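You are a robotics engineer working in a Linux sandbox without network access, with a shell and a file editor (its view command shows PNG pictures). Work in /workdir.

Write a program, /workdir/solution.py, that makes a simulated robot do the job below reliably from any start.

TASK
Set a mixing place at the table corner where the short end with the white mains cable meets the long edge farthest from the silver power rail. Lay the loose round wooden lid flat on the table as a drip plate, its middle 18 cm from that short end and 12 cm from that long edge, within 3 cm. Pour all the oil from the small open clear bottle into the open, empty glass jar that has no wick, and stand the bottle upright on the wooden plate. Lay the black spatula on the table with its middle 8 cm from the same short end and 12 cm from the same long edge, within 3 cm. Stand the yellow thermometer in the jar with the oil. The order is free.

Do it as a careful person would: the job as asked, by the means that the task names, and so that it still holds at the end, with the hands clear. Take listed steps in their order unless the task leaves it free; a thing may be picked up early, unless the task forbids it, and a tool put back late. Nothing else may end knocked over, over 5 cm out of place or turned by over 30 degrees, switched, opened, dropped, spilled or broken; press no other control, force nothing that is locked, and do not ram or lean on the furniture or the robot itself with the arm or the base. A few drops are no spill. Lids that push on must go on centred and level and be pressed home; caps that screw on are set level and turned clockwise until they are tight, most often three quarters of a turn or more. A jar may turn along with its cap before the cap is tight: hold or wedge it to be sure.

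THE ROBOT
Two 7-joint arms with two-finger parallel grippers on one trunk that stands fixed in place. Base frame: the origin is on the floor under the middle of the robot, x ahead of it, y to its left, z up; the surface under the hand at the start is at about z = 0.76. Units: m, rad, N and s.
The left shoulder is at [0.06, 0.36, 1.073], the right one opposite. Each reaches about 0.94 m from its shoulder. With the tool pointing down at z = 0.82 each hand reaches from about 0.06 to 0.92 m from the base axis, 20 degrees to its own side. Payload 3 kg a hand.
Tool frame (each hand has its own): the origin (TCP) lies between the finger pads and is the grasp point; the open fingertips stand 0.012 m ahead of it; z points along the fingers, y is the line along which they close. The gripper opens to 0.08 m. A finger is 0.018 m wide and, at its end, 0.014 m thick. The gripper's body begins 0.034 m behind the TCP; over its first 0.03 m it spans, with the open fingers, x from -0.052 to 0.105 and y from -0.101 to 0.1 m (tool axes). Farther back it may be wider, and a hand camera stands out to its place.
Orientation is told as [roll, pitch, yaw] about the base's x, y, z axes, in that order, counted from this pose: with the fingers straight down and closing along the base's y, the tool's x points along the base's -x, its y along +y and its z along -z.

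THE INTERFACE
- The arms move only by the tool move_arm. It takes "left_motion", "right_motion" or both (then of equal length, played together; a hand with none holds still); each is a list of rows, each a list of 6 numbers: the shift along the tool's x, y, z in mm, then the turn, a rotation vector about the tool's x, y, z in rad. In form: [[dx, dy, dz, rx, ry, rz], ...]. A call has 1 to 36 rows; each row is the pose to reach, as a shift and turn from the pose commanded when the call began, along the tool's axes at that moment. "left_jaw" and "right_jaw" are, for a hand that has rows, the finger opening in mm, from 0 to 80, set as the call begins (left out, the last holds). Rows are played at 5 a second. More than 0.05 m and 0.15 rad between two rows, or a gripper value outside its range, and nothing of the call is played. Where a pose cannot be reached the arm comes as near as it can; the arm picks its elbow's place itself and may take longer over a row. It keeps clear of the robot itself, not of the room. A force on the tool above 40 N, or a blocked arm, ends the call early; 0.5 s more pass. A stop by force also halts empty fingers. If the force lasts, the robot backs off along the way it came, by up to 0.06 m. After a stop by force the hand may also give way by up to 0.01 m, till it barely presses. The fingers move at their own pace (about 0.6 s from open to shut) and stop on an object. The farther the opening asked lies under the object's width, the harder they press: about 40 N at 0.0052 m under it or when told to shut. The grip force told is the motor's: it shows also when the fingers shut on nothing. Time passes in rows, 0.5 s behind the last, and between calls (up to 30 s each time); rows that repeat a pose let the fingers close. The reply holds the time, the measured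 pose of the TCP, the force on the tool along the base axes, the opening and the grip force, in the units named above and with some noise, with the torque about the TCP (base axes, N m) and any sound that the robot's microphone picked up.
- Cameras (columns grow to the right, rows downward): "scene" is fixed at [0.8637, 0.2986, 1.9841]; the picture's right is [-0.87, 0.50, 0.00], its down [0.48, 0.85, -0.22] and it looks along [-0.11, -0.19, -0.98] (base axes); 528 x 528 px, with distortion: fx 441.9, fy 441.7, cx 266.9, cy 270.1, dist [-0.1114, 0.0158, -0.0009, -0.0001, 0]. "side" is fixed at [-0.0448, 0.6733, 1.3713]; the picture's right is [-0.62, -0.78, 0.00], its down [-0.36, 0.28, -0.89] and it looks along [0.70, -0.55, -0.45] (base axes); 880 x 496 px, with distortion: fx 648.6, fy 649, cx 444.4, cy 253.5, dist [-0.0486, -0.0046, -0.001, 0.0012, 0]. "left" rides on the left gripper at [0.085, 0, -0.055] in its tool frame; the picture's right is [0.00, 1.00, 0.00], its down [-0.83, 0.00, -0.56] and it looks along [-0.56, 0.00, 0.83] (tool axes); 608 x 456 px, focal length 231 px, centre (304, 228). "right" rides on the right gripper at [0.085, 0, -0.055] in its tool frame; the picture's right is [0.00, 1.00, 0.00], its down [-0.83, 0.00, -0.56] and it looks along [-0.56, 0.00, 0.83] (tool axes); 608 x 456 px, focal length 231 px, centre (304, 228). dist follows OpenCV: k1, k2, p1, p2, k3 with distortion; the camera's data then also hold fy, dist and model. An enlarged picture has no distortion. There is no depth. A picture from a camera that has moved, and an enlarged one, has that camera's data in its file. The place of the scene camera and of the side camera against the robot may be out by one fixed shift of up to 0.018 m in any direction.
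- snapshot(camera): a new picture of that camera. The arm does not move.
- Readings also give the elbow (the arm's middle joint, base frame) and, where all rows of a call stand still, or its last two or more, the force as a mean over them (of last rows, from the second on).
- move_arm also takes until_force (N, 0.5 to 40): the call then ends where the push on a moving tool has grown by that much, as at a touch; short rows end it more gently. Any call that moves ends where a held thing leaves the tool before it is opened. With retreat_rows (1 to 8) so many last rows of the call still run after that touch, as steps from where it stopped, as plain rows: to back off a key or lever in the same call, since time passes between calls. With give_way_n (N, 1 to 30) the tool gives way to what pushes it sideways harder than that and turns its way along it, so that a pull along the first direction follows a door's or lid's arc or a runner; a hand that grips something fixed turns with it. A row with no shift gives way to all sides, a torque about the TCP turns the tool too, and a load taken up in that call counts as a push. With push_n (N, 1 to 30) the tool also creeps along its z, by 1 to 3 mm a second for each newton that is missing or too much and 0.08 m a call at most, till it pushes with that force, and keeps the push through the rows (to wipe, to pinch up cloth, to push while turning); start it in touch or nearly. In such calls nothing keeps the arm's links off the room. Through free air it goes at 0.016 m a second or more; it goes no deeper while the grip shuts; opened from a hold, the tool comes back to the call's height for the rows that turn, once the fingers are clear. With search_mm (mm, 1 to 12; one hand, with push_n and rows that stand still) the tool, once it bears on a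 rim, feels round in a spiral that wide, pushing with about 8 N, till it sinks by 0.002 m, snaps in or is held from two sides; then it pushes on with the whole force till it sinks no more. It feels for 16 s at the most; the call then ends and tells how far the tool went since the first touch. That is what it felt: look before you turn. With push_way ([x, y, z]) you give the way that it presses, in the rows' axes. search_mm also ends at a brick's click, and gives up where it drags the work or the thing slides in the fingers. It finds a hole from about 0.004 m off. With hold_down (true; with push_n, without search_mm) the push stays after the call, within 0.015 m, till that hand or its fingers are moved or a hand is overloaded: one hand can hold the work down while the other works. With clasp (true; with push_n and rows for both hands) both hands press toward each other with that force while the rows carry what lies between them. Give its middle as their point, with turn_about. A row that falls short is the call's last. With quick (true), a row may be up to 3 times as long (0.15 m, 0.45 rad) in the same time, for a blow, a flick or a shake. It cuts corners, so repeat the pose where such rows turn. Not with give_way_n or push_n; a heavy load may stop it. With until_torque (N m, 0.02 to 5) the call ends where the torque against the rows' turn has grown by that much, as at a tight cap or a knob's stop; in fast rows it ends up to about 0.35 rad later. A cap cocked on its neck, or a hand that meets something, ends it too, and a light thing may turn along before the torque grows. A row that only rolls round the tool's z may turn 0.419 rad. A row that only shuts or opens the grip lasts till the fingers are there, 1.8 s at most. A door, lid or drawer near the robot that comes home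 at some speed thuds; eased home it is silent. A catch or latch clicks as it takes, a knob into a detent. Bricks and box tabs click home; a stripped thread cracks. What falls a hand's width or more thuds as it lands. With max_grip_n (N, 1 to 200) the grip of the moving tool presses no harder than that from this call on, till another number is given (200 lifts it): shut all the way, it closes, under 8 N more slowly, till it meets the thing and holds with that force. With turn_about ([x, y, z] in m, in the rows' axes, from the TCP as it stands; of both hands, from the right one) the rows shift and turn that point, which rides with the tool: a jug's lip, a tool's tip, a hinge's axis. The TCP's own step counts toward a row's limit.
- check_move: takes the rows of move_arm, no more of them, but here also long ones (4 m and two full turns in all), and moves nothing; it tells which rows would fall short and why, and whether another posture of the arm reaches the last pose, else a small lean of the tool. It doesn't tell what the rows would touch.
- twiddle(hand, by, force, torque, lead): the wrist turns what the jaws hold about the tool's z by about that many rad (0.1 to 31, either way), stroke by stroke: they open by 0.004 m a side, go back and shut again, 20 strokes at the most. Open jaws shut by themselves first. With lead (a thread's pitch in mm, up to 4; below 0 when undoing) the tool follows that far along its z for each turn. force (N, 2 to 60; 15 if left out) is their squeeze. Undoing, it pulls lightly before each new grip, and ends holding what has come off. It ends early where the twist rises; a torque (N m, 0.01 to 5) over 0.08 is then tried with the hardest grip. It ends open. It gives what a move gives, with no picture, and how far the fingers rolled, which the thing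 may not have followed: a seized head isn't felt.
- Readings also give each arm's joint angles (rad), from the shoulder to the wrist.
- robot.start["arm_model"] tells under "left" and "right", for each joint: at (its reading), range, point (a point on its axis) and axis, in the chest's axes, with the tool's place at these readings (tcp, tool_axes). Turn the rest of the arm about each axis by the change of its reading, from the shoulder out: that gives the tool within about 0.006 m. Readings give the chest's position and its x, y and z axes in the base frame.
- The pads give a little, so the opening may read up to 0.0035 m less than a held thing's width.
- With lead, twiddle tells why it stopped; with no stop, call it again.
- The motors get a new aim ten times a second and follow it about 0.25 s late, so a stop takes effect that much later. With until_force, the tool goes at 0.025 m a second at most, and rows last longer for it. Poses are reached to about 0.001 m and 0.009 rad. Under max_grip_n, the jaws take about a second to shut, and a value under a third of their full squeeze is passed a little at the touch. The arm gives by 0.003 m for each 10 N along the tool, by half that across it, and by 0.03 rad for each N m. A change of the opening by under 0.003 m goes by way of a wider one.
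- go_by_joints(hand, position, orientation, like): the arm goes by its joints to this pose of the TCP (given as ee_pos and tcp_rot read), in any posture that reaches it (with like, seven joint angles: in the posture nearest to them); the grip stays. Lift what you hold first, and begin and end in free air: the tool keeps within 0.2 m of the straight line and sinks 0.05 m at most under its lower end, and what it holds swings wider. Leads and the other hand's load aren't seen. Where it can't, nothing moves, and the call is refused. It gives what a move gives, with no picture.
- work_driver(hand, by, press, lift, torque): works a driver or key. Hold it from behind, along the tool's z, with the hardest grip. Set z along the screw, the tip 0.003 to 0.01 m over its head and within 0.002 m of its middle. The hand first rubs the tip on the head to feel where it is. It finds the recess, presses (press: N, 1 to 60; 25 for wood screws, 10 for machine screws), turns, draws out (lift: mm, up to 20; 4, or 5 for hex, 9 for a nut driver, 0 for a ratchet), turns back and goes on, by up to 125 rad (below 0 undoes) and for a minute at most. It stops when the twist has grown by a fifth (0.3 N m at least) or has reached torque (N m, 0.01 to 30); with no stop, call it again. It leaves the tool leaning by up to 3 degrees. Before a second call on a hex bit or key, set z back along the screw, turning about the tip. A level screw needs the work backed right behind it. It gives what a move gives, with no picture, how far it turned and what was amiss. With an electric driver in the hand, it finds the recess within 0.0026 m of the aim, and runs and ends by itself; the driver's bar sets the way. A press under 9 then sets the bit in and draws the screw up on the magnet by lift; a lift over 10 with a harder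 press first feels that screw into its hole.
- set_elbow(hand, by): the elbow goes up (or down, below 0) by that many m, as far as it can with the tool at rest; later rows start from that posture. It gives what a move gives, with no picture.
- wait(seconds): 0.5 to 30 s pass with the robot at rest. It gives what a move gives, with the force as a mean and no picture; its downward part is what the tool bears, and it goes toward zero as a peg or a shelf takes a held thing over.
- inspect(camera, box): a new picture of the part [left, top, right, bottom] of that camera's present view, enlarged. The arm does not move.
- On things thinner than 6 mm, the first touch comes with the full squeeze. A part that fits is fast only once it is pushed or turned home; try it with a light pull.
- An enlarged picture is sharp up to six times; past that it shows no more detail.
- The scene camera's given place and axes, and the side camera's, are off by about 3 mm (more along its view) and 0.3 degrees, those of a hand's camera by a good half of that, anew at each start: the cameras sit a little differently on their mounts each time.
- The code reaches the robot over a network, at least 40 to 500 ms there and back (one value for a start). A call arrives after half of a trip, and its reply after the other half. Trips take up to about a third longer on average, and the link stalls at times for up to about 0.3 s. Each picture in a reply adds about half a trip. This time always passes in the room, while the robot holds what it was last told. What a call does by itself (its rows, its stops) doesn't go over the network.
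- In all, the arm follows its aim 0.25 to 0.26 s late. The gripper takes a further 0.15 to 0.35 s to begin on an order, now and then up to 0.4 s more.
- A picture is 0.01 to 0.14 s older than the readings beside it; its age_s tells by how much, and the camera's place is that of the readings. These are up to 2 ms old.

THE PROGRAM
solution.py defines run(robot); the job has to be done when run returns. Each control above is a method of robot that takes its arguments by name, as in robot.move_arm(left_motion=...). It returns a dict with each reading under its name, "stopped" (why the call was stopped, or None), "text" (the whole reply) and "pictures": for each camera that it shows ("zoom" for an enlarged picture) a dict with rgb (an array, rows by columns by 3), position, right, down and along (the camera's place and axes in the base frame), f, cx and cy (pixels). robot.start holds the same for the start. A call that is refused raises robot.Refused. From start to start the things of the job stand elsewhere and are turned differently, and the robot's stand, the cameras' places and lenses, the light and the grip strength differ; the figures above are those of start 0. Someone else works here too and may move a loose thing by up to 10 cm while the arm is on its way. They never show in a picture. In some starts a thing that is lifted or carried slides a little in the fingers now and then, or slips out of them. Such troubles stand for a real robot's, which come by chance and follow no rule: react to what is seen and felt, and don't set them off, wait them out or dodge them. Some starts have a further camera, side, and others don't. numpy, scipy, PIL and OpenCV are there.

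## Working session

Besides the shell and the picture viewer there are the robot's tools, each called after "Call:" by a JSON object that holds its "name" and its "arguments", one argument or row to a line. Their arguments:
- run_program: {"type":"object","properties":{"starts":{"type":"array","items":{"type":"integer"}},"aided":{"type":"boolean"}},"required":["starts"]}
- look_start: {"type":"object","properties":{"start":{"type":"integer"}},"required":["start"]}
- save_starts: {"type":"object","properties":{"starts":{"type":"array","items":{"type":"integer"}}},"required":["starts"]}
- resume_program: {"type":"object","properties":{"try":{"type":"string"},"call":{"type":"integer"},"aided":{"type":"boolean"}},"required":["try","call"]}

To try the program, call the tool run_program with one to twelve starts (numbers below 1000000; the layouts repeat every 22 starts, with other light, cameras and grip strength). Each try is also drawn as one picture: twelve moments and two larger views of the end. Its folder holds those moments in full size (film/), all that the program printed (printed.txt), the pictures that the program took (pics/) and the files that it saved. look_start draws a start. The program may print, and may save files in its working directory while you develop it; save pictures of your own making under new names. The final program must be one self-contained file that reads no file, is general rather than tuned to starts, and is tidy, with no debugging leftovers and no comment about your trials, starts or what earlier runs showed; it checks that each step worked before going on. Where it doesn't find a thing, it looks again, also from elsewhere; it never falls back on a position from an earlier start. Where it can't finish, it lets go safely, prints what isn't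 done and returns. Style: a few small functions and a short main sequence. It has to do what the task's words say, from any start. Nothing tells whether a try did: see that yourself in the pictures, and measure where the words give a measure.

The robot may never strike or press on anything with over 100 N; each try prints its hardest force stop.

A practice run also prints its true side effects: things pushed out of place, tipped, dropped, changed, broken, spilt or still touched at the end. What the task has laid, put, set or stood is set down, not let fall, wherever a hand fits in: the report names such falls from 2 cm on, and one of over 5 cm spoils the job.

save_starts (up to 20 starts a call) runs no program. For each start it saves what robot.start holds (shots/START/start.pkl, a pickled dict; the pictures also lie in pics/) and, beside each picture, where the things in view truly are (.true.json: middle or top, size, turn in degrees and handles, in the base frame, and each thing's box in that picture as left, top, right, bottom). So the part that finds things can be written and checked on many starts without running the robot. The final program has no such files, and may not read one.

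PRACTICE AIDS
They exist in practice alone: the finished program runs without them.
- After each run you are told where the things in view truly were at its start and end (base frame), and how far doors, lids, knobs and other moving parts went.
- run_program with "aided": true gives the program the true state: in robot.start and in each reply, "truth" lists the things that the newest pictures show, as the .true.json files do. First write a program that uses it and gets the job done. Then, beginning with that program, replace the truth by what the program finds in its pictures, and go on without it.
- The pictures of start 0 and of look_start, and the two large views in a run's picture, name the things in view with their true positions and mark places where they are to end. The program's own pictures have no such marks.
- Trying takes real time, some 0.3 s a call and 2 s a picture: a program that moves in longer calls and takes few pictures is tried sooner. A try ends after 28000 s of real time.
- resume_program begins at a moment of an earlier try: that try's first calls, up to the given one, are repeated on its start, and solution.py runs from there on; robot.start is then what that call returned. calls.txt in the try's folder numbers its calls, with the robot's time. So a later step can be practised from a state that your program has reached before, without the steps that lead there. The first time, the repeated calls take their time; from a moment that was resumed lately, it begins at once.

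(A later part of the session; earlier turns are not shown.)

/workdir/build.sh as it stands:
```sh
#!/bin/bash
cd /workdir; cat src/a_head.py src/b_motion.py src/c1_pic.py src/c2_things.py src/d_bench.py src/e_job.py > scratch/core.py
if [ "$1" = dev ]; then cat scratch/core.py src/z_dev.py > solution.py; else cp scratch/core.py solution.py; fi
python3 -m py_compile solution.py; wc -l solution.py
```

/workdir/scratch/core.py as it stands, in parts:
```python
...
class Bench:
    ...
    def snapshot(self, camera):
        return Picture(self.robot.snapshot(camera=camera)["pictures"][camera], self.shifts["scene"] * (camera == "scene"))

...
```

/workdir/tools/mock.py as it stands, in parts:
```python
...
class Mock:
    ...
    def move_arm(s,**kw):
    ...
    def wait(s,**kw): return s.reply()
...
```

View /workdir/view/a.png

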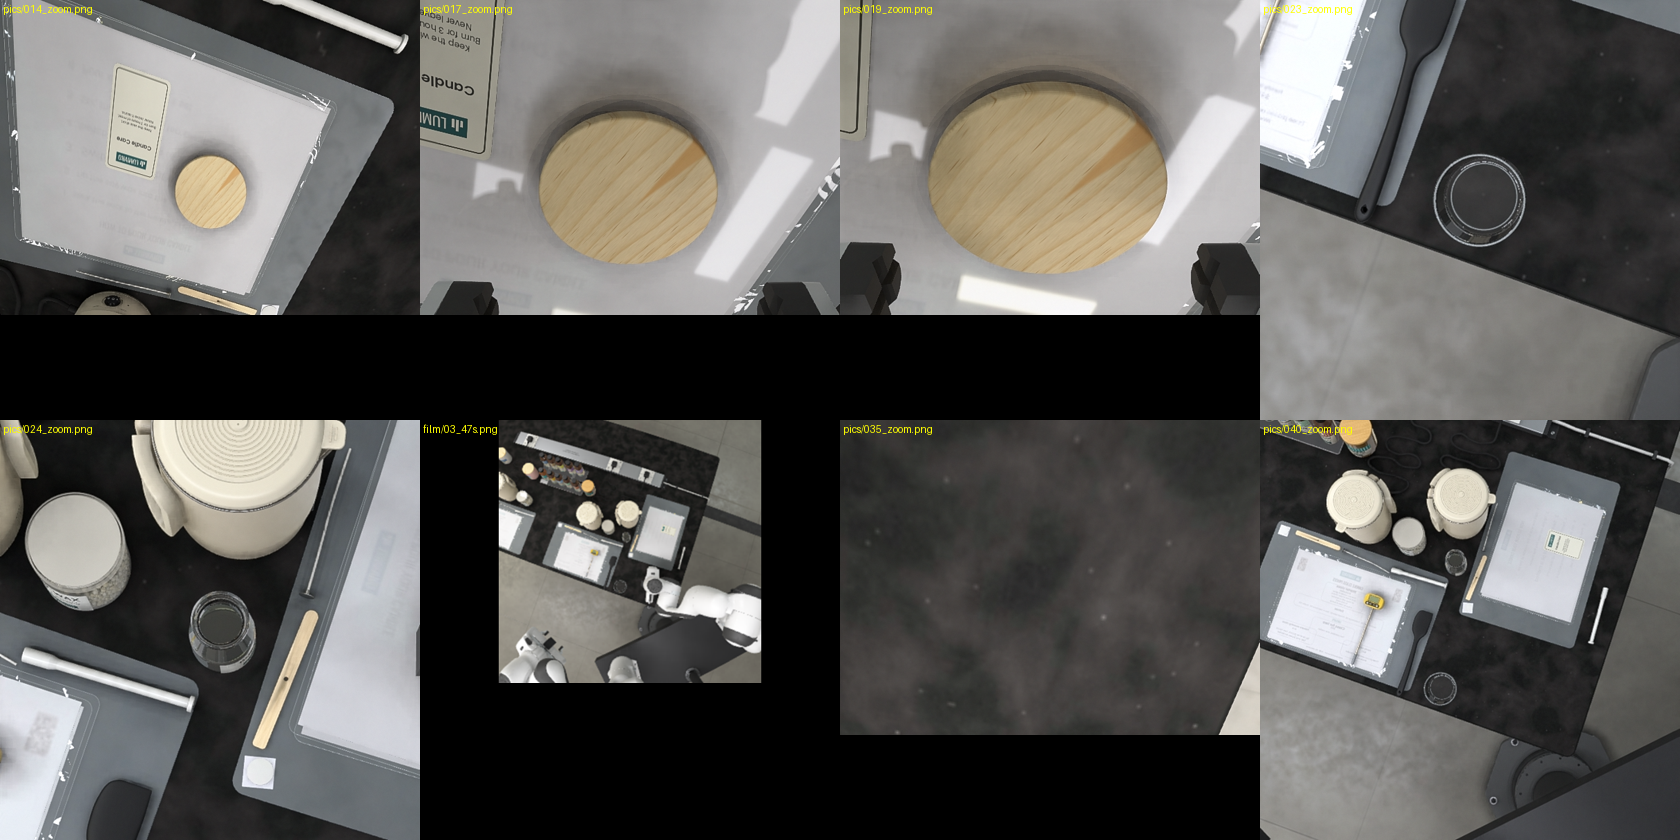

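```bash
cd /workdir; ./build.sh dev; tail -3 solution.py
```

```text
1276 solution.py
def run(robot):
    global _spy
    _spy = Spy(robot); _run(_spy)
```

Call:
{"name": "run_program", "arguments": {
  "starts": [219],
  "aided": true
}}

```text
start 219: the program ran to its end; ended at 277 s after 141 calls; force stops 0; side effects: none; picture: runs/028_start219/film.png
truly, at the start (base frame, m): wooden lid middle [0.643, -0.163, 0.771], turned -135.0 degrees; class table top [1.167, 0.417, 0.76], turned -135.0 degrees; oil bottle middle [0.746, 0.004, 0.805], turned -43.0 degrees; candle jar middle [0.503, 0.156, 0.8], turned -23.0 degrees; spatula middle [0.606, 0.187, 0.765], turned -45.0 degrees; thermometer middle [0.702, 0.26, 0.775], turned -135.0 degrees; jar top [0.503, 0.156, 0.77], turned -23.0 degrees; bottle stand middle [1.269, 0.191, 0.78], turned -135.0 degrees; melter lid middle [0.839, -0.065, 0.938], turned -127.0 degrees; melter lid middle [0.925, 0.15, 0.938], turned 124.0 degrees; probe cap middle [0.649, 0.312, 0.766], turned -135.0 degrees; laminated guide middle [0.765, 0.297, 0.761], turned -134.0 degrees; laminated menu middle [0.769, 0.295, 0.762], turned -134.0 degrees; screw lid middle [0.844, 0.073, 0.84], turned -152.0 degrees; work mat middle [0.778, 0.283, 0.76], turned -135.0 degrees; melter handle middle [0.848, 0.005, 0.875], turned to 0.0 degrees (shut 0.0, open 132.0)
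truly, at the end (base frame, m): wooden lid middle [0.441, -0.003, 0.768], turned -140.0 degrees; class table top [1.167, 0.417, 0.76], turned -135.0 degrees; oil bottle middle [0.441, -0.003, 0.822], turned 16.0 degrees; candle jar middle [0.503, 0.156, 0.8], turned -23.0 degrees; spatula middle [0.368, -0.072, 0.764], turned -49.0 degrees; thermometer middle [0.484, 0.149, 0.843], turned 108.0 degrees; jar top [0.503, 0.156, 0.77], turned -23.0 degrees; bottle stand middle [1.269, 0.191, 0.78], turned -135.0 degrees; wick tube middle [0.496, -0.244, 0.766], turned -132.0 degrees
truly, parts that move: melter handle turns from 0 (shut) to 132 (open) degrees: 0 at the start, 0 to 0 on the way, 0 at the end; melter heat switch turns from 0 (shut) to 14 (open) degrees: -0 at the start, -0 to -0 on the way, -0 at the end; power button slides from 0 (shut) to 1 (open) mm: -0 at the start, -0 to -0 on the way, -0 at the end; unit button slides from 0 (shut) to 1 (open) mm: -0 at the start, -0 to -0 on the way, -0 at the end; melter handle turns from 0 (shut) to 132 (open) degrees: 0 at the start, 0 to 0 on the way, 0 at the end; melter handle turns from 0 (shut) to 132 (open) degrees: 0 at the start, 0 to 0 on the way, 0 at the end; melter handle turns from 0 (shut) to 132 (open) degrees: 0 at the start, 0 to 0 on the way, 0 at the end
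The mixing place is set.
```

```bash
cd /workdir; python3 tools/brief.py 028_start219; echo; sed -n 1,75p runs/028_start219/log.txt | sed 's/ q\[.*\]//' | cut -c1-260
```

```text
== 028_start219 
  9 lid right x0.000 yaw64 p0 [18 gap 0.0726] [24 touch z 0.7764] 
  33 spatula left x0.015 yaw-46 p15 [42 gap 0.0097] [48 touch z 0.7758] 
  57 bottle left x0.002 yaw-193 p62 [66 gap 0.0387] [hold 1.25 0.,-0.5,-6.8 -0.d] sw-1 tint0.041 [hold 1.18 -0.7,-0.5,-6.4 -0.d] sw0 tint-0.009 [hold 1.27 -0.4,-0.8,-7.1 -0.d] sw1 [94 touch z 0.8511] 
  106 thermometer left x0.000 yaw-43 p0 [115 gap 0.0446] [hold 0.78 -3.4,0.5,-5.6 0.d] [131 touch z 0.8974]

0 t=0.0 start 
      TRUTH wooden lid [0.643, -0.163, 0.771] y-135.0 t0; oil bottle [0.746, 0.004, 0.805] y-43.0 t0; candle jar [0.503, 0.156, 0.8] y-23.0 t0; spatula [0.606, 0.187, 0.765] y-45.0 t4; thermometer [0.702, 0.26, 0.775] y-135.0 t90
1 t=None check_move  every row is in reach
2 t=4.0 move_arm left_jaw=80.0 left[13] p[0.4188, 0.4996, 1.1192] r[0.0, -0.349, -1.224] F[-0.8, 0.3, 0.1] gap 0.08 g0.1
3 t=5.2 set_elbow hand=left by=0.2 p[0.4191, 0.4995, 1.1192] r[0.0, -0.349, -1.224]
4 t=None check_move  every row is in reach
5 t=8.8 move_arm right_jaw=80.0 right[13] p[0.4183, -0.5012, 1.1199] r[-0.002, -0.347, 1.225] F[1.1, -0.4, 0.5] gap 0.0799 g0.0
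6 t=9.9 set_elbow hand=right by=0.2 p[0.4182, -0.5013, 1.1209] r[-0.002, -0.347, 1.223]
7 t=None snapshot camera=scene TEXT taken
8 t=None inspect camera=scene box=[108, 128, 427, 446]
   FIND lid d=1.30 reach=0.45 fits 1.08/0.73 err right 1.0 xy 1.8,-2.0 0.2s
   FIND melter d=1.30 reach=0.5 fits 0.93/0.88/0.52 at [ 0.845 -0.063  0.76   0.   ] 0.2s
   FIND closed jar d=1.30 reach=0.5 fits 1.05/1.04/0.95 at [0.845 0.07  0.76  0.   ] 0.2s
   FIND jar d=1.30 reach=0.45 fits 1.07/0.55/0.55 err right 2.8 xy 1.8,-4.0 0.5s
   FIND bottle d=1.30 reach=0.45 fits 0.84/0.55/0.55 err right 1.7 xy 3.3,-3.5 0.5s
   FIND spatula d=1.30 reach=0.45 fits 1.04/0.68/0.68 err right 2.0 xy 1.9,-3.1 a -0.6 2.5s
   FIND thermometer d=1.30 reach=0.45 fits 0.85 err right 2.8 xy 0.4,-3.2 a 1.3 0.4s
   SURVEY undone ['lid', 'spatula', 'bottle', 'thermometer'] corner [ 0.229 -0.044  0.76 ] fixtures [('melter', [0.845, -0.063]), ('melter', [0.93, 0.143]), ('closed jar', [0.845, 0.07]), ('closed jar', [1.112, 0.077]), ('closed jar', [1.078, 0.076])] shifts {
9 t=None check_move  every row is in reach
   GRASP lid right [0.    0.    0.018 0.    0.   ] angle 1.11 9s
10 t=19.8 move_arm right_jaw=80.0 right[2] p[0.4182, -0.5014, 1.1209] r[-0.002, -0.347, 1.223] F[-0.5, -0.4, 0.2] gap 0.0799 g0.1
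11 t=23.1 move_arm  right[13] p[0.6439, -0.1644, 1.029] r[0.004, 0.002, 1.103] F[0.1, 0.1, -0.9] gap 0.0799 g0.1
12 t=None inspect camera=right box=[175, 0, 433, 245]
   FIND lid d=0.34 reach=0.125 fits 1.02 err right 0.2 xy 0.0,0.5 0.1s
13 t=26.0 move_arm  right[9] p[0.6434, -0.1625, 0.8392] r[0.002, 0.0, 1.103] F[0.1, 0.4, -0.1] gap 0.0799 g0.1
14 t=None inspect camera=right box=[186, 103, 424, 307]
   FIND lid d=0.16 reach=0.035 fits 1.02/0.34 err right -0.0 xy 0.8,1.5 0.2s
15 t=28.5 move_arm  right[7] p[0.6447, -0.1622, 0.8118] r[0.002, 0.0, 1.103] F[0.3, 0.3, 0.0] gap 0.0799 g0.0
16 t=None inspect camera=right box=[196, 149, 418, 328]
   FIND lid d=0.14 reach=0.02 fits 0.96 err right 0.1 xy 0.8,1.8 0.1s
17 t=32.2 move_arm until_force=3 right[13] p[0.6429, -0.1603, 0.7785] r[0.002, 0.0, 1.103] F[-0.1, 0.4, -0.4] gap 0.0799 g0.1
18 t=34.7 move_arm right_jaw=0 max_grip_n=25 right[7] p[0.6429, -0.1602, 0.7786] r[0.002, 0.0, 1.105] F[-0.3, 0.1, -0.2] gap 0.0726 g25.5
19 t=None inspect camera=scene box=[185, 279, 299, 394]
   FIND jar d=1.29 reach=0.125 fits 1.03 err right 1.4 xy 3.0,-3.0 0.1s
20 t=None inspect camera=scene box=[201, 182, 306, 288]
   FIND bottle d=1.31 reach=0.125 fits 0.94/0.27/0.25 err right 2.1 xy 1.8,-3.2 0.1s
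21 t=None check_move  every row is in reach
   CARRY to_rest z 0.815 mid [ 0.542 -0.082] to [ 0.441 -0.002  0.801  1.016  0.   ] 3s
22 t=41.0 move_arm  right[21] p[0.4393, -0.0023, 0.802] r[0.0, 0.003, 1.021] F[0.0, -0.4, -0.5] gap 0.0722 g24.7
      TRUTH wooden lid [0.438, -0.004, 0.794] y-140.0 t0
23 t=42.1 move_arm  right[2] p[0.4395, -0.0023, 0.802] r[0.0, 0.003, 1.021] F[0.7, 0.3, -0.3] gap 0.0722 g24.5
24 t=46.6 move_arm until_force=3 right[19] p[0.4419, -0.0016, 0.7764] r[0.0, 0.003, 1.021] F[-0.3, 0.1, 0.4] gap 0.0725 g24.6 STOPPED stopped in row 19 (right hand): the force on the tool changed by as much as was asked; the commanded pose now lies on the row'
      TRUTH wooden lid [0.441, -0.003, 0.769] y-140.0 t0
25 t=49.1 move_arm right_jaw=80.0 max_grip_n=200 right[7] p[0.4419, -0.0016, 0.7764] r[0.0, 0.003, 1.021] F[0.7, 0.5, 0.0] gap 0.0803 g0.0
26 t=51.6 move_arm  right[9] p[0.4418, -0.0013, 0.7966] r[0.0, 0.003, 1.021] F[0.7, -0.1, -0.4] gap 0.0803 g0.0
27 t=55.1 move_arm  right[14] p[0.4421, -0.0016, 1.0303] r[0.0, 0.003, 1.021] F[0.8, 1.2, 0.4] gap 0.0803 g0.0
28 t=None inspect camera=right box=[245, 78, 362, 201]
   FIND lid d=0.34 reach=0.04 fits 0.83 err right 0.4 xy -1.0,-0.7 0.1s
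29 t=None check_move  every row is in reach
30 t=59.7 move_arm right_jaw=80.0 right[17] p[0.4194, -0.4993, 1.1197] r[0.004, -0.351, 1.218] F[-0.2, 0.7, 0.7] gap 0.0803 g0.1
31 t=61.3 set_elbow hand=right by=0.2 p[0.4197, -0.4987, 1.1196] r[0.004, -0.351, 1.218]
32 t=None inspect camera=scene box=[108, 128, 427, 446]
   FIND lid d=1.30 reach=0.02 fits 1.18 err right 1.2 xy 2.3,-2.4 0.1s
   FIND jar d=1.29 reach=0.02 fits 1.07 err right 2.8 xy 1.8,-4.0 0.0s
   FIND bottle d=1.31 reach=0.02 fits 0.84 err right 1.7 xy 3.3,-3.5 0.0s
   FIND spatula d=1.30 reach=0.02 fits 1.04 err right 2.0 xy 2.0,-3.2 a -0.3 0.2s
   FIND thermometer d=1.32 reach=0.02 fits 0.84 err right 2.4 xy 0.5,-2.9 a 1.3 0.1s
   SURVEY undone ['spatula', 'bottle', 'thermometer'] corner [ 0.229 -0.044  0.76 ] fixtures [('melter', [0.845, -0.063]), ('melter', [0.93, 0.143]), ('closed jar', [0.845, 0.07]), ('closed jar', [1.112, 0.077]), ('closed jar', [1.078, 0.076])] shifts {'left':
33 t=None check_move  every row is in reach
   GRASP spatula left [ 0.015 -0.004  0.018  0.     0.262] angle -0.80 4s
34 t=65.8 move_arm left_jaw=36.0 left[2] p[0.4191, 0.4994, 1.1192] r[0.0, -0.349, -1.224] F[-0.4, 0.0, 0.6] gap 0.036 g0.1
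35 t=69.3 move_arm  left[13] p[0.6247, 0.1578, 1.0299] r[0.0, 0.263, -0.797] F[-0.1, 0.0, 0.0] gap 0.036 g0.0
36 t=None inspect camera=left box=[141, 0, 475, 307]
   FIND spatula d=0.35 reach=0.125 fits 1.07/0.57 err right 0.1 xy -0.2,0.3 a -0.3 0.4s
37 t=72.5 move_arm  left[9] p[0.6253, 0.1647, 0.8348] r[0.0, 0.263, -0.797] F[-0.4, 0.4, -1.1] gap 0.036 g0.2
38 t=None inspect camera=left box=[71, 0, 544, 374]
   FIND spatula d=0.15 reach=0.035 fits 1.03 err right 0.3 xy 1.8,-1.4 a -0.3 0.2s
39 t=74.9 move_arm  left[6] p[0.622, 0.165, 0.8124] r[0.0, 0.263, -0.797] F[-0.3, -0.3, -0.5] gap 0.036 g0.1
40 t=None inspect camera=left box=[67, 0, 558, 394]
   FIND spatula d=0.13 reach=0.02 fits 1.02 err right 0.0 xy 1.9,-2.0 a -0.3 0.2s
41 t=78.7 move_arm until_force=3 left[13] p[0.6166, 0.1723, 0.7769] r[0.0, 0.263, -0.797] F[-0.2, 0.7, 0.4] gap 0.036 g0.0
42 t=81.2 move_arm left_jaw=0 max_grip_n=200 left[7] p[0.6165, 0.1723, 0.7769] r[0.0, 0.263, -0.792] F[-0.5, -0.1, 0.4] gap 0.0097 g25.1
      TRUTH spatula [0.607, 0.188, 0.765] y-49.0 t6
43 t=None inspect camera=scene box=[185, 279, 299, 394]
   FIND jar d=1.29 reach=0.125 fits 0.39/0.36/0.35 err right -23.1 xy 19.5,16.3 0.1s
```

```bash
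cd /workdir; for i in 019 023 024 035; do echo $i; cat runs/027_start219/pics/${i}_zoom.json | tr -d ' \n' | cut -c1-600; echo; done; cat build.sh; cat src/zz_drop.py
```

```text
019
{"position":[0.6067,-0.2373,0.8674],"right":[-0.8926,0.4509,0.0017],"down":[0.3736,0.7374,0.5628],"along":[0.2524,0.503,-0.8266],"f":581.6,"cx":299.0,"cy":206.6,"age_s":0.031}

023
{"position":[0.5289,0.0666,2.0603],"right":[-0.4328,-0.9015,0.0],"down":[-0.8965,0.4305,-0.1044],"along":[0.0941,-0.0452,-0.9945],"f":1981.0,"cx":378.4,"cy":-40.3,"age_s":0.044}

024
{"position":[0.5289,0.0666,2.0603],"right":[-0.4328,-0.9015,0.0],"down":[-0.8965,0.4305,-0.1044],"along":[0.0941,-0.0452,-0.9945],"f":2168.3,"cx":330.7,"cy":438.9,"age_s":0.05}

035
{"position":[0.3959,-0.076,1.0853],"right":[-0.848,0.53,0.0002],"down":[0.4376,0.6999,0.5644],"along":[0.2991,0.4787,-0.8254],"f":862.9,"cx":305.9,"cy":556.9,"age_s":0.041}

#!/bin/bash
cd /workdir; cat src/a_head.py src/b_motion.py src/c1_pic.py src/c2_things.py src/d_bench.py src/e_job.py > scratch/core.py
if [ "$1" = dev ]; then cat scratch/core.py src/z_dev.py > solution.py; else cp scratch/core.py solution.py; fi
python3 -m py_compile solution.py; wc -l solution.py
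_DROP = {'thermometer': (0.043, 0.047, 0.62, 0.8)}
_move = Arm.move
def _dropping(self, route, step=0.035, turn=0.12, jaw=None, **options):
    gap = float(self.read('finger_gap')); rng = np.random.default_rng(int(self.first_pose[0] * 1e4))
    for name, (low, high, a, b) in list(_DROP.items()):
        if self.holding and low < gap < high and len(route) == 4:
            del _DROP[name]
            poses = sweep([self.aim, *route], step, turn)
            _move(self, poses[:max(2, int(len(poses) * rng.uniform(a, b)))], step=step * 1.01, turn=turn * 1.01)
            self.grip(0.08); self.take_up_aim(self.aim[3]); _say('   TROUBLE rehearsed drop from', self.aim[2] - TABLE)
            return 'rehearsed drop'
    return _move(self, route, step, turn, jaw, **options)
Arm.move = _dropping
```

```bash
cd /workdir; cat > solution.py <<'E'
def run(robot):
    s = robot.start
    print(s["text"])
    print([t for t in s.get("truth", []) if "wooden" in t["name"]])
    robot.snapshot(camera="right")
    r = robot.wait(seconds=0.5)
    print(r["text"])
    r = robot.snapshot(camera="right")
    print([t for t in r.get("truth", []) if "wooden" in t["name"]])
E
```

```text
(no output)
```

Call:
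{"name": "resume_program", "arguments": {
  "try": "027_start219",
  "call": 24,
  "aided": true
}}

```text
start 219: the program ran to its end; ended at 49 s after 3 calls; force stops 0; side effects: jar/cap is still touched; picture: runs/029_start219/film.png
truly, at the start (base frame, m): wooden lid middle [0.643, -0.163, 0.771], turned -135.0 degrees; class table top [1.167, 0.417, 0.76], turned -135.0 degrees; oil bottle middle [0.746, 0.004, 0.805], turned -43.0 degrees; candle jar middle [0.503, 0.156, 0.8], turned -23.0 degrees; spatula middle [0.606, 0.187, 0.765], turned -45.0 degrees; thermometer middle [0.702, 0.26, 0.775], turned -135.0 degrees; jar top [0.503, 0.156, 0.77], turned -23.0 degrees; bottle stand middle [1.269, 0.191, 0.78], turned -135.0 degrees; melter lid middle [0.839, -0.065, 0.938], turned -127.0 degrees; melter lid middle [0.925, 0.15, 0.938], turned 124.0 degrees; probe cap middle [0.649, 0.312, 0.766], turned -135.0 degrees; laminated guide middle [0.765, 0.297, 0.761], turned -134.0 degrees; laminated menu middle [0.769, 0.295, 0.762], turned -134.0 degrees; screw lid middle [0.844, 0.073, 0.84], turned -152.0 degrees; work mat middle [0.778, 0.283, 0.76], turned -135.0 degrees; melter handle middle [0.848, 0.005, 0.875], turned to 0.0 degrees (shut 0.0, open 132.0)
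truly, at the end (base frame, m): wooden lid middle [0.44, -0.003, 0.769], turned -140.0 degrees; class table top [1.167, 0.417, 0.76], turned -135.0 degrees; oil bottle middle [0.746, 0.004, 0.805], turned -43.0 degrees; candle jar middle [0.503, 0.156, 0.8], turned -23.0 degrees; spatula middle [0.606, 0.187, 0.765], turned -45.0 degrees; thermometer middle [0.702, 0.26, 0.775], turned -135.0 degrees; jar top [0.503, 0.156, 0.77], turned -23.0 degrees; bottle stand middle [1.269, 0.191, 0.78], turned -135.0 degrees; wick sticker middle [0.644, 0.021, 0.762], turned -121.0 degrees; sticker backing middle [0.644, 0.023, 0.761], turned -121.0 degrees; wick tube middle [0.496, -0.244, 0.766], turned -132.0 degrees; wick holder middle [0.7, -0.027, 0.762], turned -48.0 degrees; laminated menu middle [0.686, -0.194, 0.761], turned -43.0 degrees; laminated guide middle [0.689, -0.195, 0.762], turned -44.0 degrees; work mat middle [0.698, -0.194, 0.76], turned -43.0 degrees; wick tube middle [0.757, 0.095, 0.767], turned -42.0 degrees
truly, parts that move: melter handle turns from 0 (shut) to 132 (open) degrees: 0 at the start, 0 to 0 on the way, 0 at the end
t: 47.1
left_ee_pos: [0.419, 0.4994, 1.1191]
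left_tcp_rot: [0.002, -0.347, -1.224]
left_contact_force: [-0.8, 0.4, 0.0]
left_wrist_torque: [-0.02, 0.02, 0.0]
left_finger_gap: 0.08
left_grip_force: 0.1
left_joint angles: [-0.037, -0.565, -0.424, 2.473, 0.133, 1.211, -1.669]
left_elbow: [-0.0466, 0.3917, 1.3798]
right_ee_pos: [0.441, -0.0021, 0.7769]
right_tcp_rot: [0.002, -0.002, 1.014]
right_contact_force: [0.1, 0.4, -0.2]
right_wrist_torque: [0.01, 0.03, 0.02]
right_finger_gap: 0.0725
right_grip_force: 24.6
right_joint angles: [0.639, 0.49, 0.098, 2.29, -0.126, 0.363, -0.173]
right_elbow: [0.2324, -0.2204, 1.3118]
right joints allow a turn about the tool's z of: [3.142, -4.189]
chest position: [0.0001, -0.0001, 1.073]
chest axes: [[1.0, 0.0, 0.0], [0.0, 1.0, 0.0], [0.0, 0.0, 1.0]]
stopped in row 19 (right hand): the force on the tool changed by as much as was asked; the commanded pose now lies on the row's line, as far along as the tool got
[{'name': 'wooden lid', 'centre': [0.44, -0.003, 0.769], 'size': [0.074, 0.074, 0.017], 'yaw': -140.0, 'tilt': 0, 'foot_top_z': [0.76, 0.777]}]
t: 48.6
left_ee_pos: [0.419, 0.4994, 1.1191]
left_tcp_rot: [0.002, -0.347, -1.224]
left_contact_force: [0.0, 0.4, -0.3]
left_mean force: [-0.02, 0.03, -0.27]
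left_wrist_torque: [-0.01, 0.01, -0.02]
left_finger_gap: 0.08
left_grip_force: 0.1
left_joint angles: [-0.037, -0.565, -0.424, 2.473, 0.133, 1.211, -1.669]
left_elbow: [-0.0466, 0.3917, 1.3798]
right_ee_pos: [0.441, -0.0021, 0.7769]
right_tcp_rot: [0.002, -0.002, 1.014]
right_contact_force: [-0.6, 0.8, 0.4]
right_mean force: [0.16, 0.09, 0.23]
right_wrist_torque: [0.0, 0.0, -0.01]
right_finger_gap: 0.0725
right_grip_force: 24.7
right_joint angles: [0.641, 0.49, 0.098, 2.29, -0.126, 0.363, -0.171]
right_elbow: [0.2324, -0.2204, 1.3118]
chest position: [0.0001, -0.0001, 1.073]
chest axes: [[1.0, 0.0, 0.0], [0.0, 1.0, 0.0], [0.0, 0.0, 1.0]]
[{'name': 'wooden lid', 'centre': [0.44, -0.003, 0.769], 'size': [0.074, 0.074, 0.017], 'yaw': -140.0, 'tilt': 0, 'foot_top_z': [0.76, 0.777]}]
```

Call:
{"name": "resume_program", "arguments": {
  "try": "027_start219",
  "call": 27,
  "aided": true
}}

```text
start 219: the program ran to its end; ended at 57 s after 3 calls; force stops 0; side effects: jar/cap was dropped, not set down; wooden lid was let fall 25 cm into its place; picture: runs/030_start219/film.png
truly, at the start (base frame, m): wooden lid middle [0.643, -0.163, 0.771], turned -135.0 degrees; class table top [1.167, 0.417, 0.76], turned -135.0 degrees; oil bottle middle [0.746, 0.004, 0.805], turned -43.0 degrees; candle jar middle [0.503, 0.156, 0.8], turned -23.0 degrees; spatula middle [0.606, 0.187, 0.765], turned -45.0 degrees; thermometer middle [0.702, 0.26, 0.775], turned -135.0 degrees; jar top [0.503, 0.156, 0.77], turned -23.0 degrees; bottle stand middle [1.269, 0.191, 0.78], turned -135.0 degrees; melter lid middle [0.839, -0.065, 0.938], turned -127.0 degrees; melter lid middle [0.925, 0.15, 0.938], turned 124.0 degrees; probe cap middle [0.649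, 0.312, 0.766], turned -135.0 degrees; laminated guide middle [0.765, 0.297, 0.761], turned -134.0 degrees; laminated menu middle [0.769, 0.295, 0.762], turned -134.0 degrees; screw lid middle [0.844, 0.073, 0.84], turned -152.0 degrees; work mat middle [0.778, 0.283, 0.76], turned -135.0 degrees; melter handle middle [0.848, 0.005, 0.875], turned to 0.0 degrees (shut 0.0, open 132.0)
truly, at the end (base frame, m): wooden lid middle [0.378, 0.036, 0.797], turned -139.0 degrees; class table top [1.167, 0.417, 0.76], turned -135.0 degrees; oil bottle middle [0.746, 0.004, 0.805], turned -43.0 degrees; candle jar middle [0.503, 0.156, 0.8], turned -23.0 degrees; spatula middle [0.606, 0.187, 0.765], turned -45.0 degrees; thermometer middle [0.702, 0.26, 0.775], turned -135.0 degrees; jar top [0.503, 0.156, 0.77], turned -23.0 degrees; bottle stand middle [1.269, 0.191, 0.78], turned -135.0 degrees; wick sticker middle [0.644, 0.021, 0.762], turned -121.0 degrees; sticker backing middle [0.644, 0.023, 0.761], turned -121.0 degrees; wick tube middle [0.496, -0.244, 0.766], turned -132.0 degrees; wick holder middle [0.7, -0.027, 0.762], turned -48.0 degrees; laminated menu middle [0.686, -0.194, 0.761], turned -43.0 degrees; laminated guide middle [0.689, -0.195, 0.762], turned -44.0 degrees; melter lid middle [0.839, -0.065, 0.938], turned -127.0 degrees; work mat middle [0.698, -0.194, 0.76], turned -43.0 degrees
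truly, parts that move: melter handle turns from 0 (shut) to 132 (open) degrees: 0 at the start, 0 to 0 on the way, 0 at the end
t: 55.2
left_ee_pos: [0.419, 0.4994, 1.1191]
left_tcp_rot: [0.002, -0.347, -1.224]
left_contact_force: [-0.8, 0.4, 0.0]
left_wrist_torque: [-0.02, 0.02, 0.0]
left_finger_gap: 0.08
left_grip_force: 0.1
left_joint angles: [-0.037, -0.565, -0.424, 2.473, 0.133, 1.211, -1.669]
left_elbow: [-0.0466, 0.3917, 1.3798]
right_ee_pos: [0.4411, -0.0032, 1.0306]
right_tcp_rot: [0.002, -0.002, 1.014]
right_contact_force: [0.0, 0.5, -0.4]
right_wrist_torque: [0.01, 0.02, 0.02]
right_finger_gap: 0.0799
right_grip_force: 0.1
right_joint angles: [0.576, -0.033, 0.176, 2.218, 0.009, 0.953, -0.269]
right_elbow: [0.1116, -0.3096, 1.3916]
right joints allow a turn about the tool's z of: [2.269, -3.316]
chest position: [0.0001, -0.0001, 1.073]
chest axes: [[1.0, 0.0, 0.0], [0.0, 1.0, 0.0], [0.0, 0.0, 1.0]]
[{'name': 'wooden lid', 'centre': [0.437, -0.003, 1.022], 'size': [0.074, 0.074, 0.017], 'yaw': -141.0, 'tilt': 0, 'foot_top_z': [1.014, 1.031]}]
t: 56.6
left_ee_pos: [0.419, 0.4994, 1.1191]
left_tcp_rot: [0.002, -0.347, -1.224]
left_contact_force: [0.2, 0.0, 0.4]
left_mean force: [-0.1, -0.02, 0.03]
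left_wrist_torque: [-0.03, -0.01, 0.01]
left_finger_gap: 0.08
left_grip_force: 0.1
left_joint angles: [-0.037, -0.565, -0.424, 2.473, 0.133, 1.211, -1.669]
left_elbow: [-0.0466, 0.3917, 1.3798]
right_ee_pos: [0.4411, -0.0031, 1.0305]
right_tcp_rot: [0.002, -0.002, 1.014]
right_contact_force: [-0.6, -0.5, 0.9]
right_mean force: [0.09, 0.23, -0.04]
right_wrist_torque: [0.01, 0.0, -0.01]
right_finger_gap: 0.0799
right_grip_force: 0.0
right_joint angles: [0.576, -0.033, 0.176, 2.218, 0.009, 0.953, -0.269]
right_elbow: [0.1116, -0.3096, 1.3916]
chest position: [0.0001, -0.0001, 1.073]
chest axes: [[1.0, 0.0, 0.0], [0.0, 1.0, 0.0], [0.0, 0.0, 1.0]]
[{'name': 'wooden lid', 'centre': [0.396, 0.024, 0.831], 'size': [0.074, 0.074, 0.017], 'yaw': -142.0, 'tilt': 0, 'foot_top_z': [0.823, 0.84]}]
```

Call:
{"name": "resume_program", "arguments": {
  "try": "027_start219",
  "call": 25,
  "aided": true
}}

```text
start 219: the program ran to its end; ended at 51 s after 3 calls; force stops 0; side effects: jar/cap is still touched; picture: runs/031_start219/film.png
truly, at the start (base frame, m): wooden lid middle [0.643, -0.163, 0.771], turned -135.0 degrees; class table top [1.167, 0.417, 0.76], turned -135.0 degrees; oil bottle middle [0.746, 0.004, 0.805], turned -43.0 degrees; candle jar middle [0.503, 0.156, 0.8], turned -23.0 degrees; spatula middle [0.606, 0.187, 0.765], turned -45.0 degrees; thermometer middle [0.702, 0.26, 0.775], turned -135.0 degrees; jar top [0.503, 0.156, 0.77], turned -23.0 degrees; bottle stand middle [1.269, 0.191, 0.78], turned -135.0 degrees; melter lid middle [0.839, -0.065, 0.938], turned -127.0 degrees; melter lid middle [0.925, 0.15, 0.938], turned 124.0 degrees; probe cap middle [0.649, 0.312, 0.766], turned -135.0 degrees; laminated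 guide middle [0.765, 0.297, 0.761], turned -134.0 degrees; laminated menu middle [0.769, 0.295, 0.762], turned -134.0 degrees; screw lid middle [0.844, 0.073, 0.84], turned -152.0 degrees; work mat middle [0.778, 0.283, 0.76], turned -135.0 degrees; melter handle middle [0.848, 0.005, 0.875], turned to 0.0 degrees (shut 0.0, open 132.0)
truly, at the end (base frame, m): wooden lid middle [0.437, -0.001, 0.769], turned -140.0 degrees; class table top [1.167, 0.417, 0.76], turned -135.0 degrees; oil bottle middle [0.746, 0.004, 0.805], turned -43.0 degrees; candle jar middle [0.503, 0.156, 0.8], turned -23.0 degrees; spatula middle [0.606, 0.187, 0.765], turned -45.0 degrees; thermometer middle [0.702, 0.26, 0.775], turned -135.0 degrees; jar top [0.503, 0.156, 0.77], turned -23.0 degrees; bottle stand middle [1.269, 0.191, 0.78], turned -135.0 degrees; wick sticker middle [0.644, 0.021, 0.762], turned -121.0 degrees; sticker backing middle [0.644, 0.023, 0.761], turned -121.0 degrees; wick tube middle [0.496, -0.244, 0.766], turned -132.0 degrees; wick holder middle [0.7, -0.027, 0.762], turned -48.0 degrees; laminated menu middle [0.686, -0.194, 0.761], turned -43.0 degrees; laminated guide middle [0.689, -0.195, 0.762], turned -44.0 degrees; work mat middle [0.698, -0.194, 0.76], turned -43.0 degrees; wick tube middle [0.757, 0.095, 0.767], turned -42.0 degrees
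truly, parts that move: melter handle turns from 0 (shut) to 132 (open) degrees: 0 at the start, 0 to 0 on the way, 0 at the end
t: 49.6
left_ee_pos: [0.419, 0.4994, 1.1191]
left_tcp_rot: [0.002, -0.347, -1.224]
left_contact_force: [-0.8, 0.4, 0.0]
left_mean force: [-0.12, 0.08, 0.01]
left_wrist_torque: [-0.01, 0.0, 0.02]
left_finger_gap: 0.08
left_grip_force: 0.0
left_joint angles: [-0.037, -0.565, -0.424, 2.473, 0.133, 1.211, -1.669]
left_elbow: [-0.0448, 0.3922, 1.381]
right_ee_pos: [0.441, -0.0022, 0.7767]
right_tcp_rot: [0.002, -0.002, 1.014]
right_contact_force: [0.4, 0.4, 0.4]
right_mean force: [0.2, -0.03, -0.01]
right_wrist_torque: [0.01, -0.01, 0.0]
right_finger_gap: 0.0799
right_grip_force: 0.0
right_joint angles: [0.641, 0.49, 0.098, 2.29, -0.126, 0.363, -0.171]
right_elbow: [0.2327, -0.2224, 1.3157]
right joints allow a turn about the tool's z of: [3.142, -4.189]
chest position: [0.0001, -0.0001, 1.073]
chest axes: [[1.0, 0.0, 0.0], [0.0, 1.0, 0.0], [0.0, 0.0, 1.0]]
[{'name': 'wooden lid', 'centre': [0.437, -0.001, 0.769], 'size': [0.074, 0.074, 0.017], 'yaw': -140.0, 'tilt': 0, 'foot_top_z': [0.76, 0.777]}]
t: 51.1
left_ee_pos: [0.419, 0.4994, 1.1191]
left_tcp_rot: [0.002, -0.347, -1.224]
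left_contact_force: [-0.8, -0.4, 0.4]
left_mean force: [-0.13, -0.18, -0.15]
left_wrist_torque: [0.04, 0.01, 0.03]
left_finger_gap: 0.08
left_grip_force: 0.1
left_joint angles: [-0.037, -0.565, -0.424, 2.473, 0.133, 1.211, -1.669]
left_elbow: [-0.0448, 0.3922, 1.381]
right_ee_pos: [0.441, -0.0022, 0.7767]
right_tcp_rot: [0.002, -0.002, 1.014]
right_contact_force: [0.4, 0.1, -0.2]
right_mean force: [-0.02, 0.04, 0.39]
right_wrist_torque: [-0.02, 0.02, -0.01]
right_finger_gap: 0.0799
right_grip_force: 0.1
right_joint angles: [0.641, 0.49, 0.098, 2.29, -0.126, 0.363, -0.171]
right_elbow: [0.2327, -0.2224, 1.3157]
chest position: [0.0001, -0.0001, 1.073]
chest axes: [[1.0, 0.0, 0.0], [0.0, 1.0, 0.0], [0.0, 0.0, 1.0]]
[{'name': 'wooden lid', 'centre': [0.437, -0.001, 0.769], 'size': [0.074, 0.074, 0.017], 'yaw': -140.0, 'tilt': 0, 'foot_top_z': [0.76, 0.777]}]
```

Call:
{"name": "resume_program", "arguments": {
  "try": "027_start219",
  "call": 26,
  "aided": true
}}

```text
start 219: the program ran to its end; ended at 54 s after 3 calls; force stops 0; side effects: none; picture: runs/032_start219/film.png
truly, at the start (base frame, m): wooden lid middle [0.643, -0.163, 0.771], turned -135.0 degrees; class table top [1.167, 0.417, 0.76], turned -135.0 degrees; oil bottle middle [0.746, 0.004, 0.805], turned -43.0 degrees; candle jar middle [0.503, 0.156, 0.8], turned -23.0 degrees; spatula middle [0.606, 0.187, 0.765], turned -45.0 degrees; thermometer middle [0.702, 0.26, 0.775], turned -135.0 degrees; jar top [0.503, 0.156, 0.77], turned -23.0 degrees; bottle stand middle [1.269, 0.191, 0.78], turned -135.0 degrees; melter lid middle [0.839, -0.065, 0.938], turned -127.0 degrees; melter lid middle [0.925, 0.15, 0.938], turned 124.0 degrees; probe cap middle [0.649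, 0.312, 0.766], turned -135.0 degrees; laminated guide middle [0.765, 0.297, 0.761], turned -134.0 degrees; laminated menu middle [0.769, 0.295, 0.762], turned -134.0 degrees; screw lid middle [0.844, 0.073, 0.84], turned -152.0 degrees; work mat middle [0.778, 0.283, 0.76], turned -135.0 degrees; melter handle middle [0.848, 0.005, 0.875], turned to 0.0 degrees (shut 0.0, open 132.0)
truly, at the end (base frame, m): wooden lid middle [0.437, -0.001, 0.789], turned -141.0 degrees; class table top [1.167, 0.417, 0.76], turned -135.0 degrees; oil bottle middle [0.746, 0.004, 0.805], turned -43.0 degrees; candle jar middle [0.503, 0.156, 0.8], turned -23.0 degrees; spatula middle [0.606, 0.187, 0.765], turned -45.0 degrees; thermometer middle [0.702, 0.26, 0.775], turned -135.0 degrees; jar top [0.503, 0.156, 0.77], turned -23.0 degrees; bottle stand middle [1.269, 0.191, 0.78], turned -135.0 degrees; wick sticker middle [0.644, 0.021, 0.762], turned -121.0 degrees; sticker backing middle [0.644, 0.023, 0.761], turned -121.0 degrees; wick tube middle [0.496, -0.244, 0.766], turned -132.0 degrees; wick holder middle [0.7, -0.027, 0.762], turned -48.0 degrees; laminated menu middle [0.686, -0.194, 0.761], turned -43.0 degrees; laminated guide middle [0.689, -0.195, 0.762], turned -44.0 degrees; work mat middle [0.698, -0.194, 0.76], turned -43.0 degrees; wick tube middle [0.757, 0.095, 0.767], turned -42.0 degrees
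truly, parts that move: melter handle turns from 0 (shut) to 132 (open) degrees: 0 at the start, 0 to 0 on the way, 0 at the end
t: 51.9
left_ee_pos: [0.419, 0.4994, 1.1191]
left_tcp_rot: [0.002, -0.347, -1.224]
left_contact_force: [-0.8, 0.4, 0.0]
left_wrist_torque: [-0.02, 0.02, 0.0]
left_finger_gap: 0.08
left_grip_force: 0.1
left_joint angles: [-0.037, -0.565, -0.424, 2.473, 0.133, 1.211, -1.669]
left_elbow: [-0.0466, 0.3917, 1.3798]
right_ee_pos: [0.441, -0.0021, 0.7971]
right_tcp_rot: [0.002, -0.003, 1.014]
right_contact_force: [0.0, 0.5, -0.4]
right_wrist_torque: [0.01, 0.02, 0.02]
right_finger_gap: 0.0799
right_grip_force: 0.1
right_joint angles: [0.63, 0.438, 0.11, 2.304, -0.115, 0.403, -0.18]
right_elbow: [0.2226, -0.2306, 1.3246]
right joints allow a turn about the tool's z of: [2.967, -4.189]
chest position: [0.0001, -0.0001, 1.073]
chest axes: [[1.0, 0.0, 0.0], [0.0, 1.0, 0.0], [0.0, 0.0, 1.0]]
[{'name': 'wooden lid', 'centre': [0.437, -0.001, 0.789], 'size': [0.074, 0.074, 0.017], 'yaw': -141.0, 'tilt': 0, 'foot_top_z': [0.78, 0.797]}]
t: 53.4
left_ee_pos: [0.419, 0.4994, 1.1191]
left_tcp_rot: [0.002, -0.347, -1.224]
left_contact_force: [0.2, 0.0, 0.4]
left_mean force: [-0.1, -0.02, 0.03]
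left_wrist_torque: [-0.03, -0.01, 0.01]
left_finger_gap: 0.08
left_grip_force: 0.1
left_joint angles: [-0.037, -0.565, -0.424, 2.473, 0.133, 1.211, -1.669]
left_elbow: [-0.0466, 0.3917, 1.3798]
right_ee_pos: [0.441, -0.0021, 0.797]
right_tcp_rot: [0.0, -0.002, 1.014]
right_contact_force: [-0.6, -0.5, 0.7]
right_mean force: [0.09, 0.23, -0.08]
right_wrist_torque: [0.01, 0.0, -0.01]
right_finger_gap: 0.0799
right_grip_force: 0.0
right_joint angles: [0.63, 0.438, 0.11, 2.304, -0.115, 0.403, -0.18]
right_elbow: [0.2226, -0.2306, 1.3246]
chest position: [0.0001, -0.0001, 1.073]
chest axes: [[1.0, 0.0, 0.0], [0.0, 1.0, 0.0], [0.0, 0.0, 1.0]]
[{'name': 'wooden lid', 'centre': [0.437, -0.002, 0.789], 'size': [0.074, 0.074, 0.017], 'yaw': -141.0, 'tilt': 0, 'foot_top_z': [0.78, 0.797]}]
```

```bash
cd /workdir; cat > solution.py <<'E'
import numpy as np
def run(robot):
    def lid(tag):
        r = robot.snapshot(camera="right")
        t = [t for t in r.get("truth", []) if "wooden" in t["name"]]
        print(tag, t[0]["centre"], t[0]["yaw"], t[0]["tilt"]); return t[0]["centre"][2] > 0.775
    def mv(rows, **kw):
        r = robot.move_arm(right_motion=rows, **kw)
        print("   ", r["right_ee_pos"], r["right_contact_force"], r["right_finger_gap"], (r["stopped"] or "")[:30]); return r
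    def line(d, n): return [list(np.array(d, float) * (i + 1) / n) for i in range(n)] + [list(map(float, d))]
    def test(tag):
        mv(line([0, 0, -21, 0, 0, 0], 7))
        s = lid(tag)
        if s: mv(line([0, 0, 21, 0, 0, 0], 7))
        return s
    if not test("plain"): return
    mv([[0] * 6] * 7, right_jaw=0, max_grip_n=25); mv([[0] * 6] * 7, right_jaw=80, max_grip_n=200)
    if not test("regrip"): return
    mv(line([0, 0, 3.5, 0, 0, 0], 4)); lid("pressed")
    mv(line([0, 0, -3.5, 0, 0, 0], 4))
    if not test("press"): return
    mv(line([0, 0, 0, 0, 0, 0.3], 3))
    if not test("twist"): return
E
```

```text
(no output)
```

Call:
{"name": "resume_program", "arguments": {
  "try": "027_start219",
  "call": 25,
  "aided": true
}}

```text
start 219: the program ran to its end; ended at 62 s after 7 calls; force stops 0; side effects: none; picture: runs/033_start219/film.png
truly, at the start (base frame, m): wooden lid middle [0.643, -0.163, 0.771], turned -135.0 degrees; class table top [1.167, 0.417, 0.76], turned -135.0 degrees; oil bottle middle [0.746, 0.004, 0.805], turned -43.0 degrees; candle jar middle [0.503, 0.156, 0.8], turned -23.0 degrees; spatula middle [0.606, 0.187, 0.765], turned -45.0 degrees; thermometer middle [0.702, 0.26, 0.775], turned -135.0 degrees; jar top [0.503, 0.156, 0.77], turned -23.0 degrees; bottle stand middle [1.269, 0.191, 0.78], turned -135.0 degrees; melter lid middle [0.839, -0.065, 0.938], turned -127.0 degrees; melter lid middle [0.925, 0.15, 0.938], turned 124.0 degrees; probe cap middle [0.649, 0.312, 0.766], turned -135.0 degrees; laminated guide middle [0.765, 0.297, 0.761], turned -134.0 degrees; laminated menu middle [0.769, 0.295, 0.762], turned -134.0 degrees; screw lid middle [0.844, 0.073, 0.84], turned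 -152.0 degrees; work mat middle [0.778, 0.283, 0.76], turned -135.0 degrees; melter handle middle [0.848, 0.005, 0.875], turned to 0.0 degrees (shut 0.0, open 132.0)
truly, at the end (base frame, m): wooden lid middle [0.44, -0.004, 0.768], turned -141.0 degrees; class table top [1.167, 0.417, 0.76], turned -135.0 degrees; oil bottle middle [0.746, 0.004, 0.805], turned -43.0 degrees; candle jar middle [0.503, 0.156, 0.8], turned -23.0 degrees; spatula middle [0.606, 0.187, 0.765], turned -45.0 degrees; thermometer middle [0.702, 0.26, 0.775], turned -135.0 degrees; jar top [0.503, 0.156, 0.77], turned -23.0 degrees; bottle stand middle [1.269, 0.191, 0.78], turned -135.0 degrees; wick sticker middle [0.644, 0.021, 0.762], turned -121.0 degrees; sticker backing middle [0.644, 0.023, 0.761], turned -121.0 degrees; wick tube middle [0.496, -0.244, 0.766], turned -132.0 degrees; wick holder middle [0.7, -0.027, 0.762], turned -48.0 degrees; laminated menu middle [0.686, -0.194, 0.761], turned -43.0 degrees; laminated guide middle [0.689, -0.195, 0.762], turned -44.0 degrees; work mat middle [0.698, -0.194, 0.76], turned -43.0 degrees; wick tube middle [0.757, 0.095, 0.767], turned -42.0 degrees
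truly, parts that move: melter handle turns from 0 (shut) to 132 (open) degrees: 0 at the start, 0 to 0 on the way, 0 at the end
    [0.4408, -0.0021, 0.7969] [-0.6, -0.5, 0.7] 0.0799 
plain [0.437, -0.001, 0.789] -141.0 0
    [0.4413, -0.0023, 0.7768] [-0.5, 0.3, -0.5] 0.0799 
    [0.4413, -0.0023, 0.7769] [-0.5, -1.2, -0.2] 0.0725 
    [0.4415, -0.0022, 0.7765] [-0.5, -1.0, -0.2] 0.0801 
    [0.4414, -0.0017, 0.7971] [0.2, -1.1, 0.2] 0.0801 
regrip [0.44, -0.004, 0.768] -141.0 0
```

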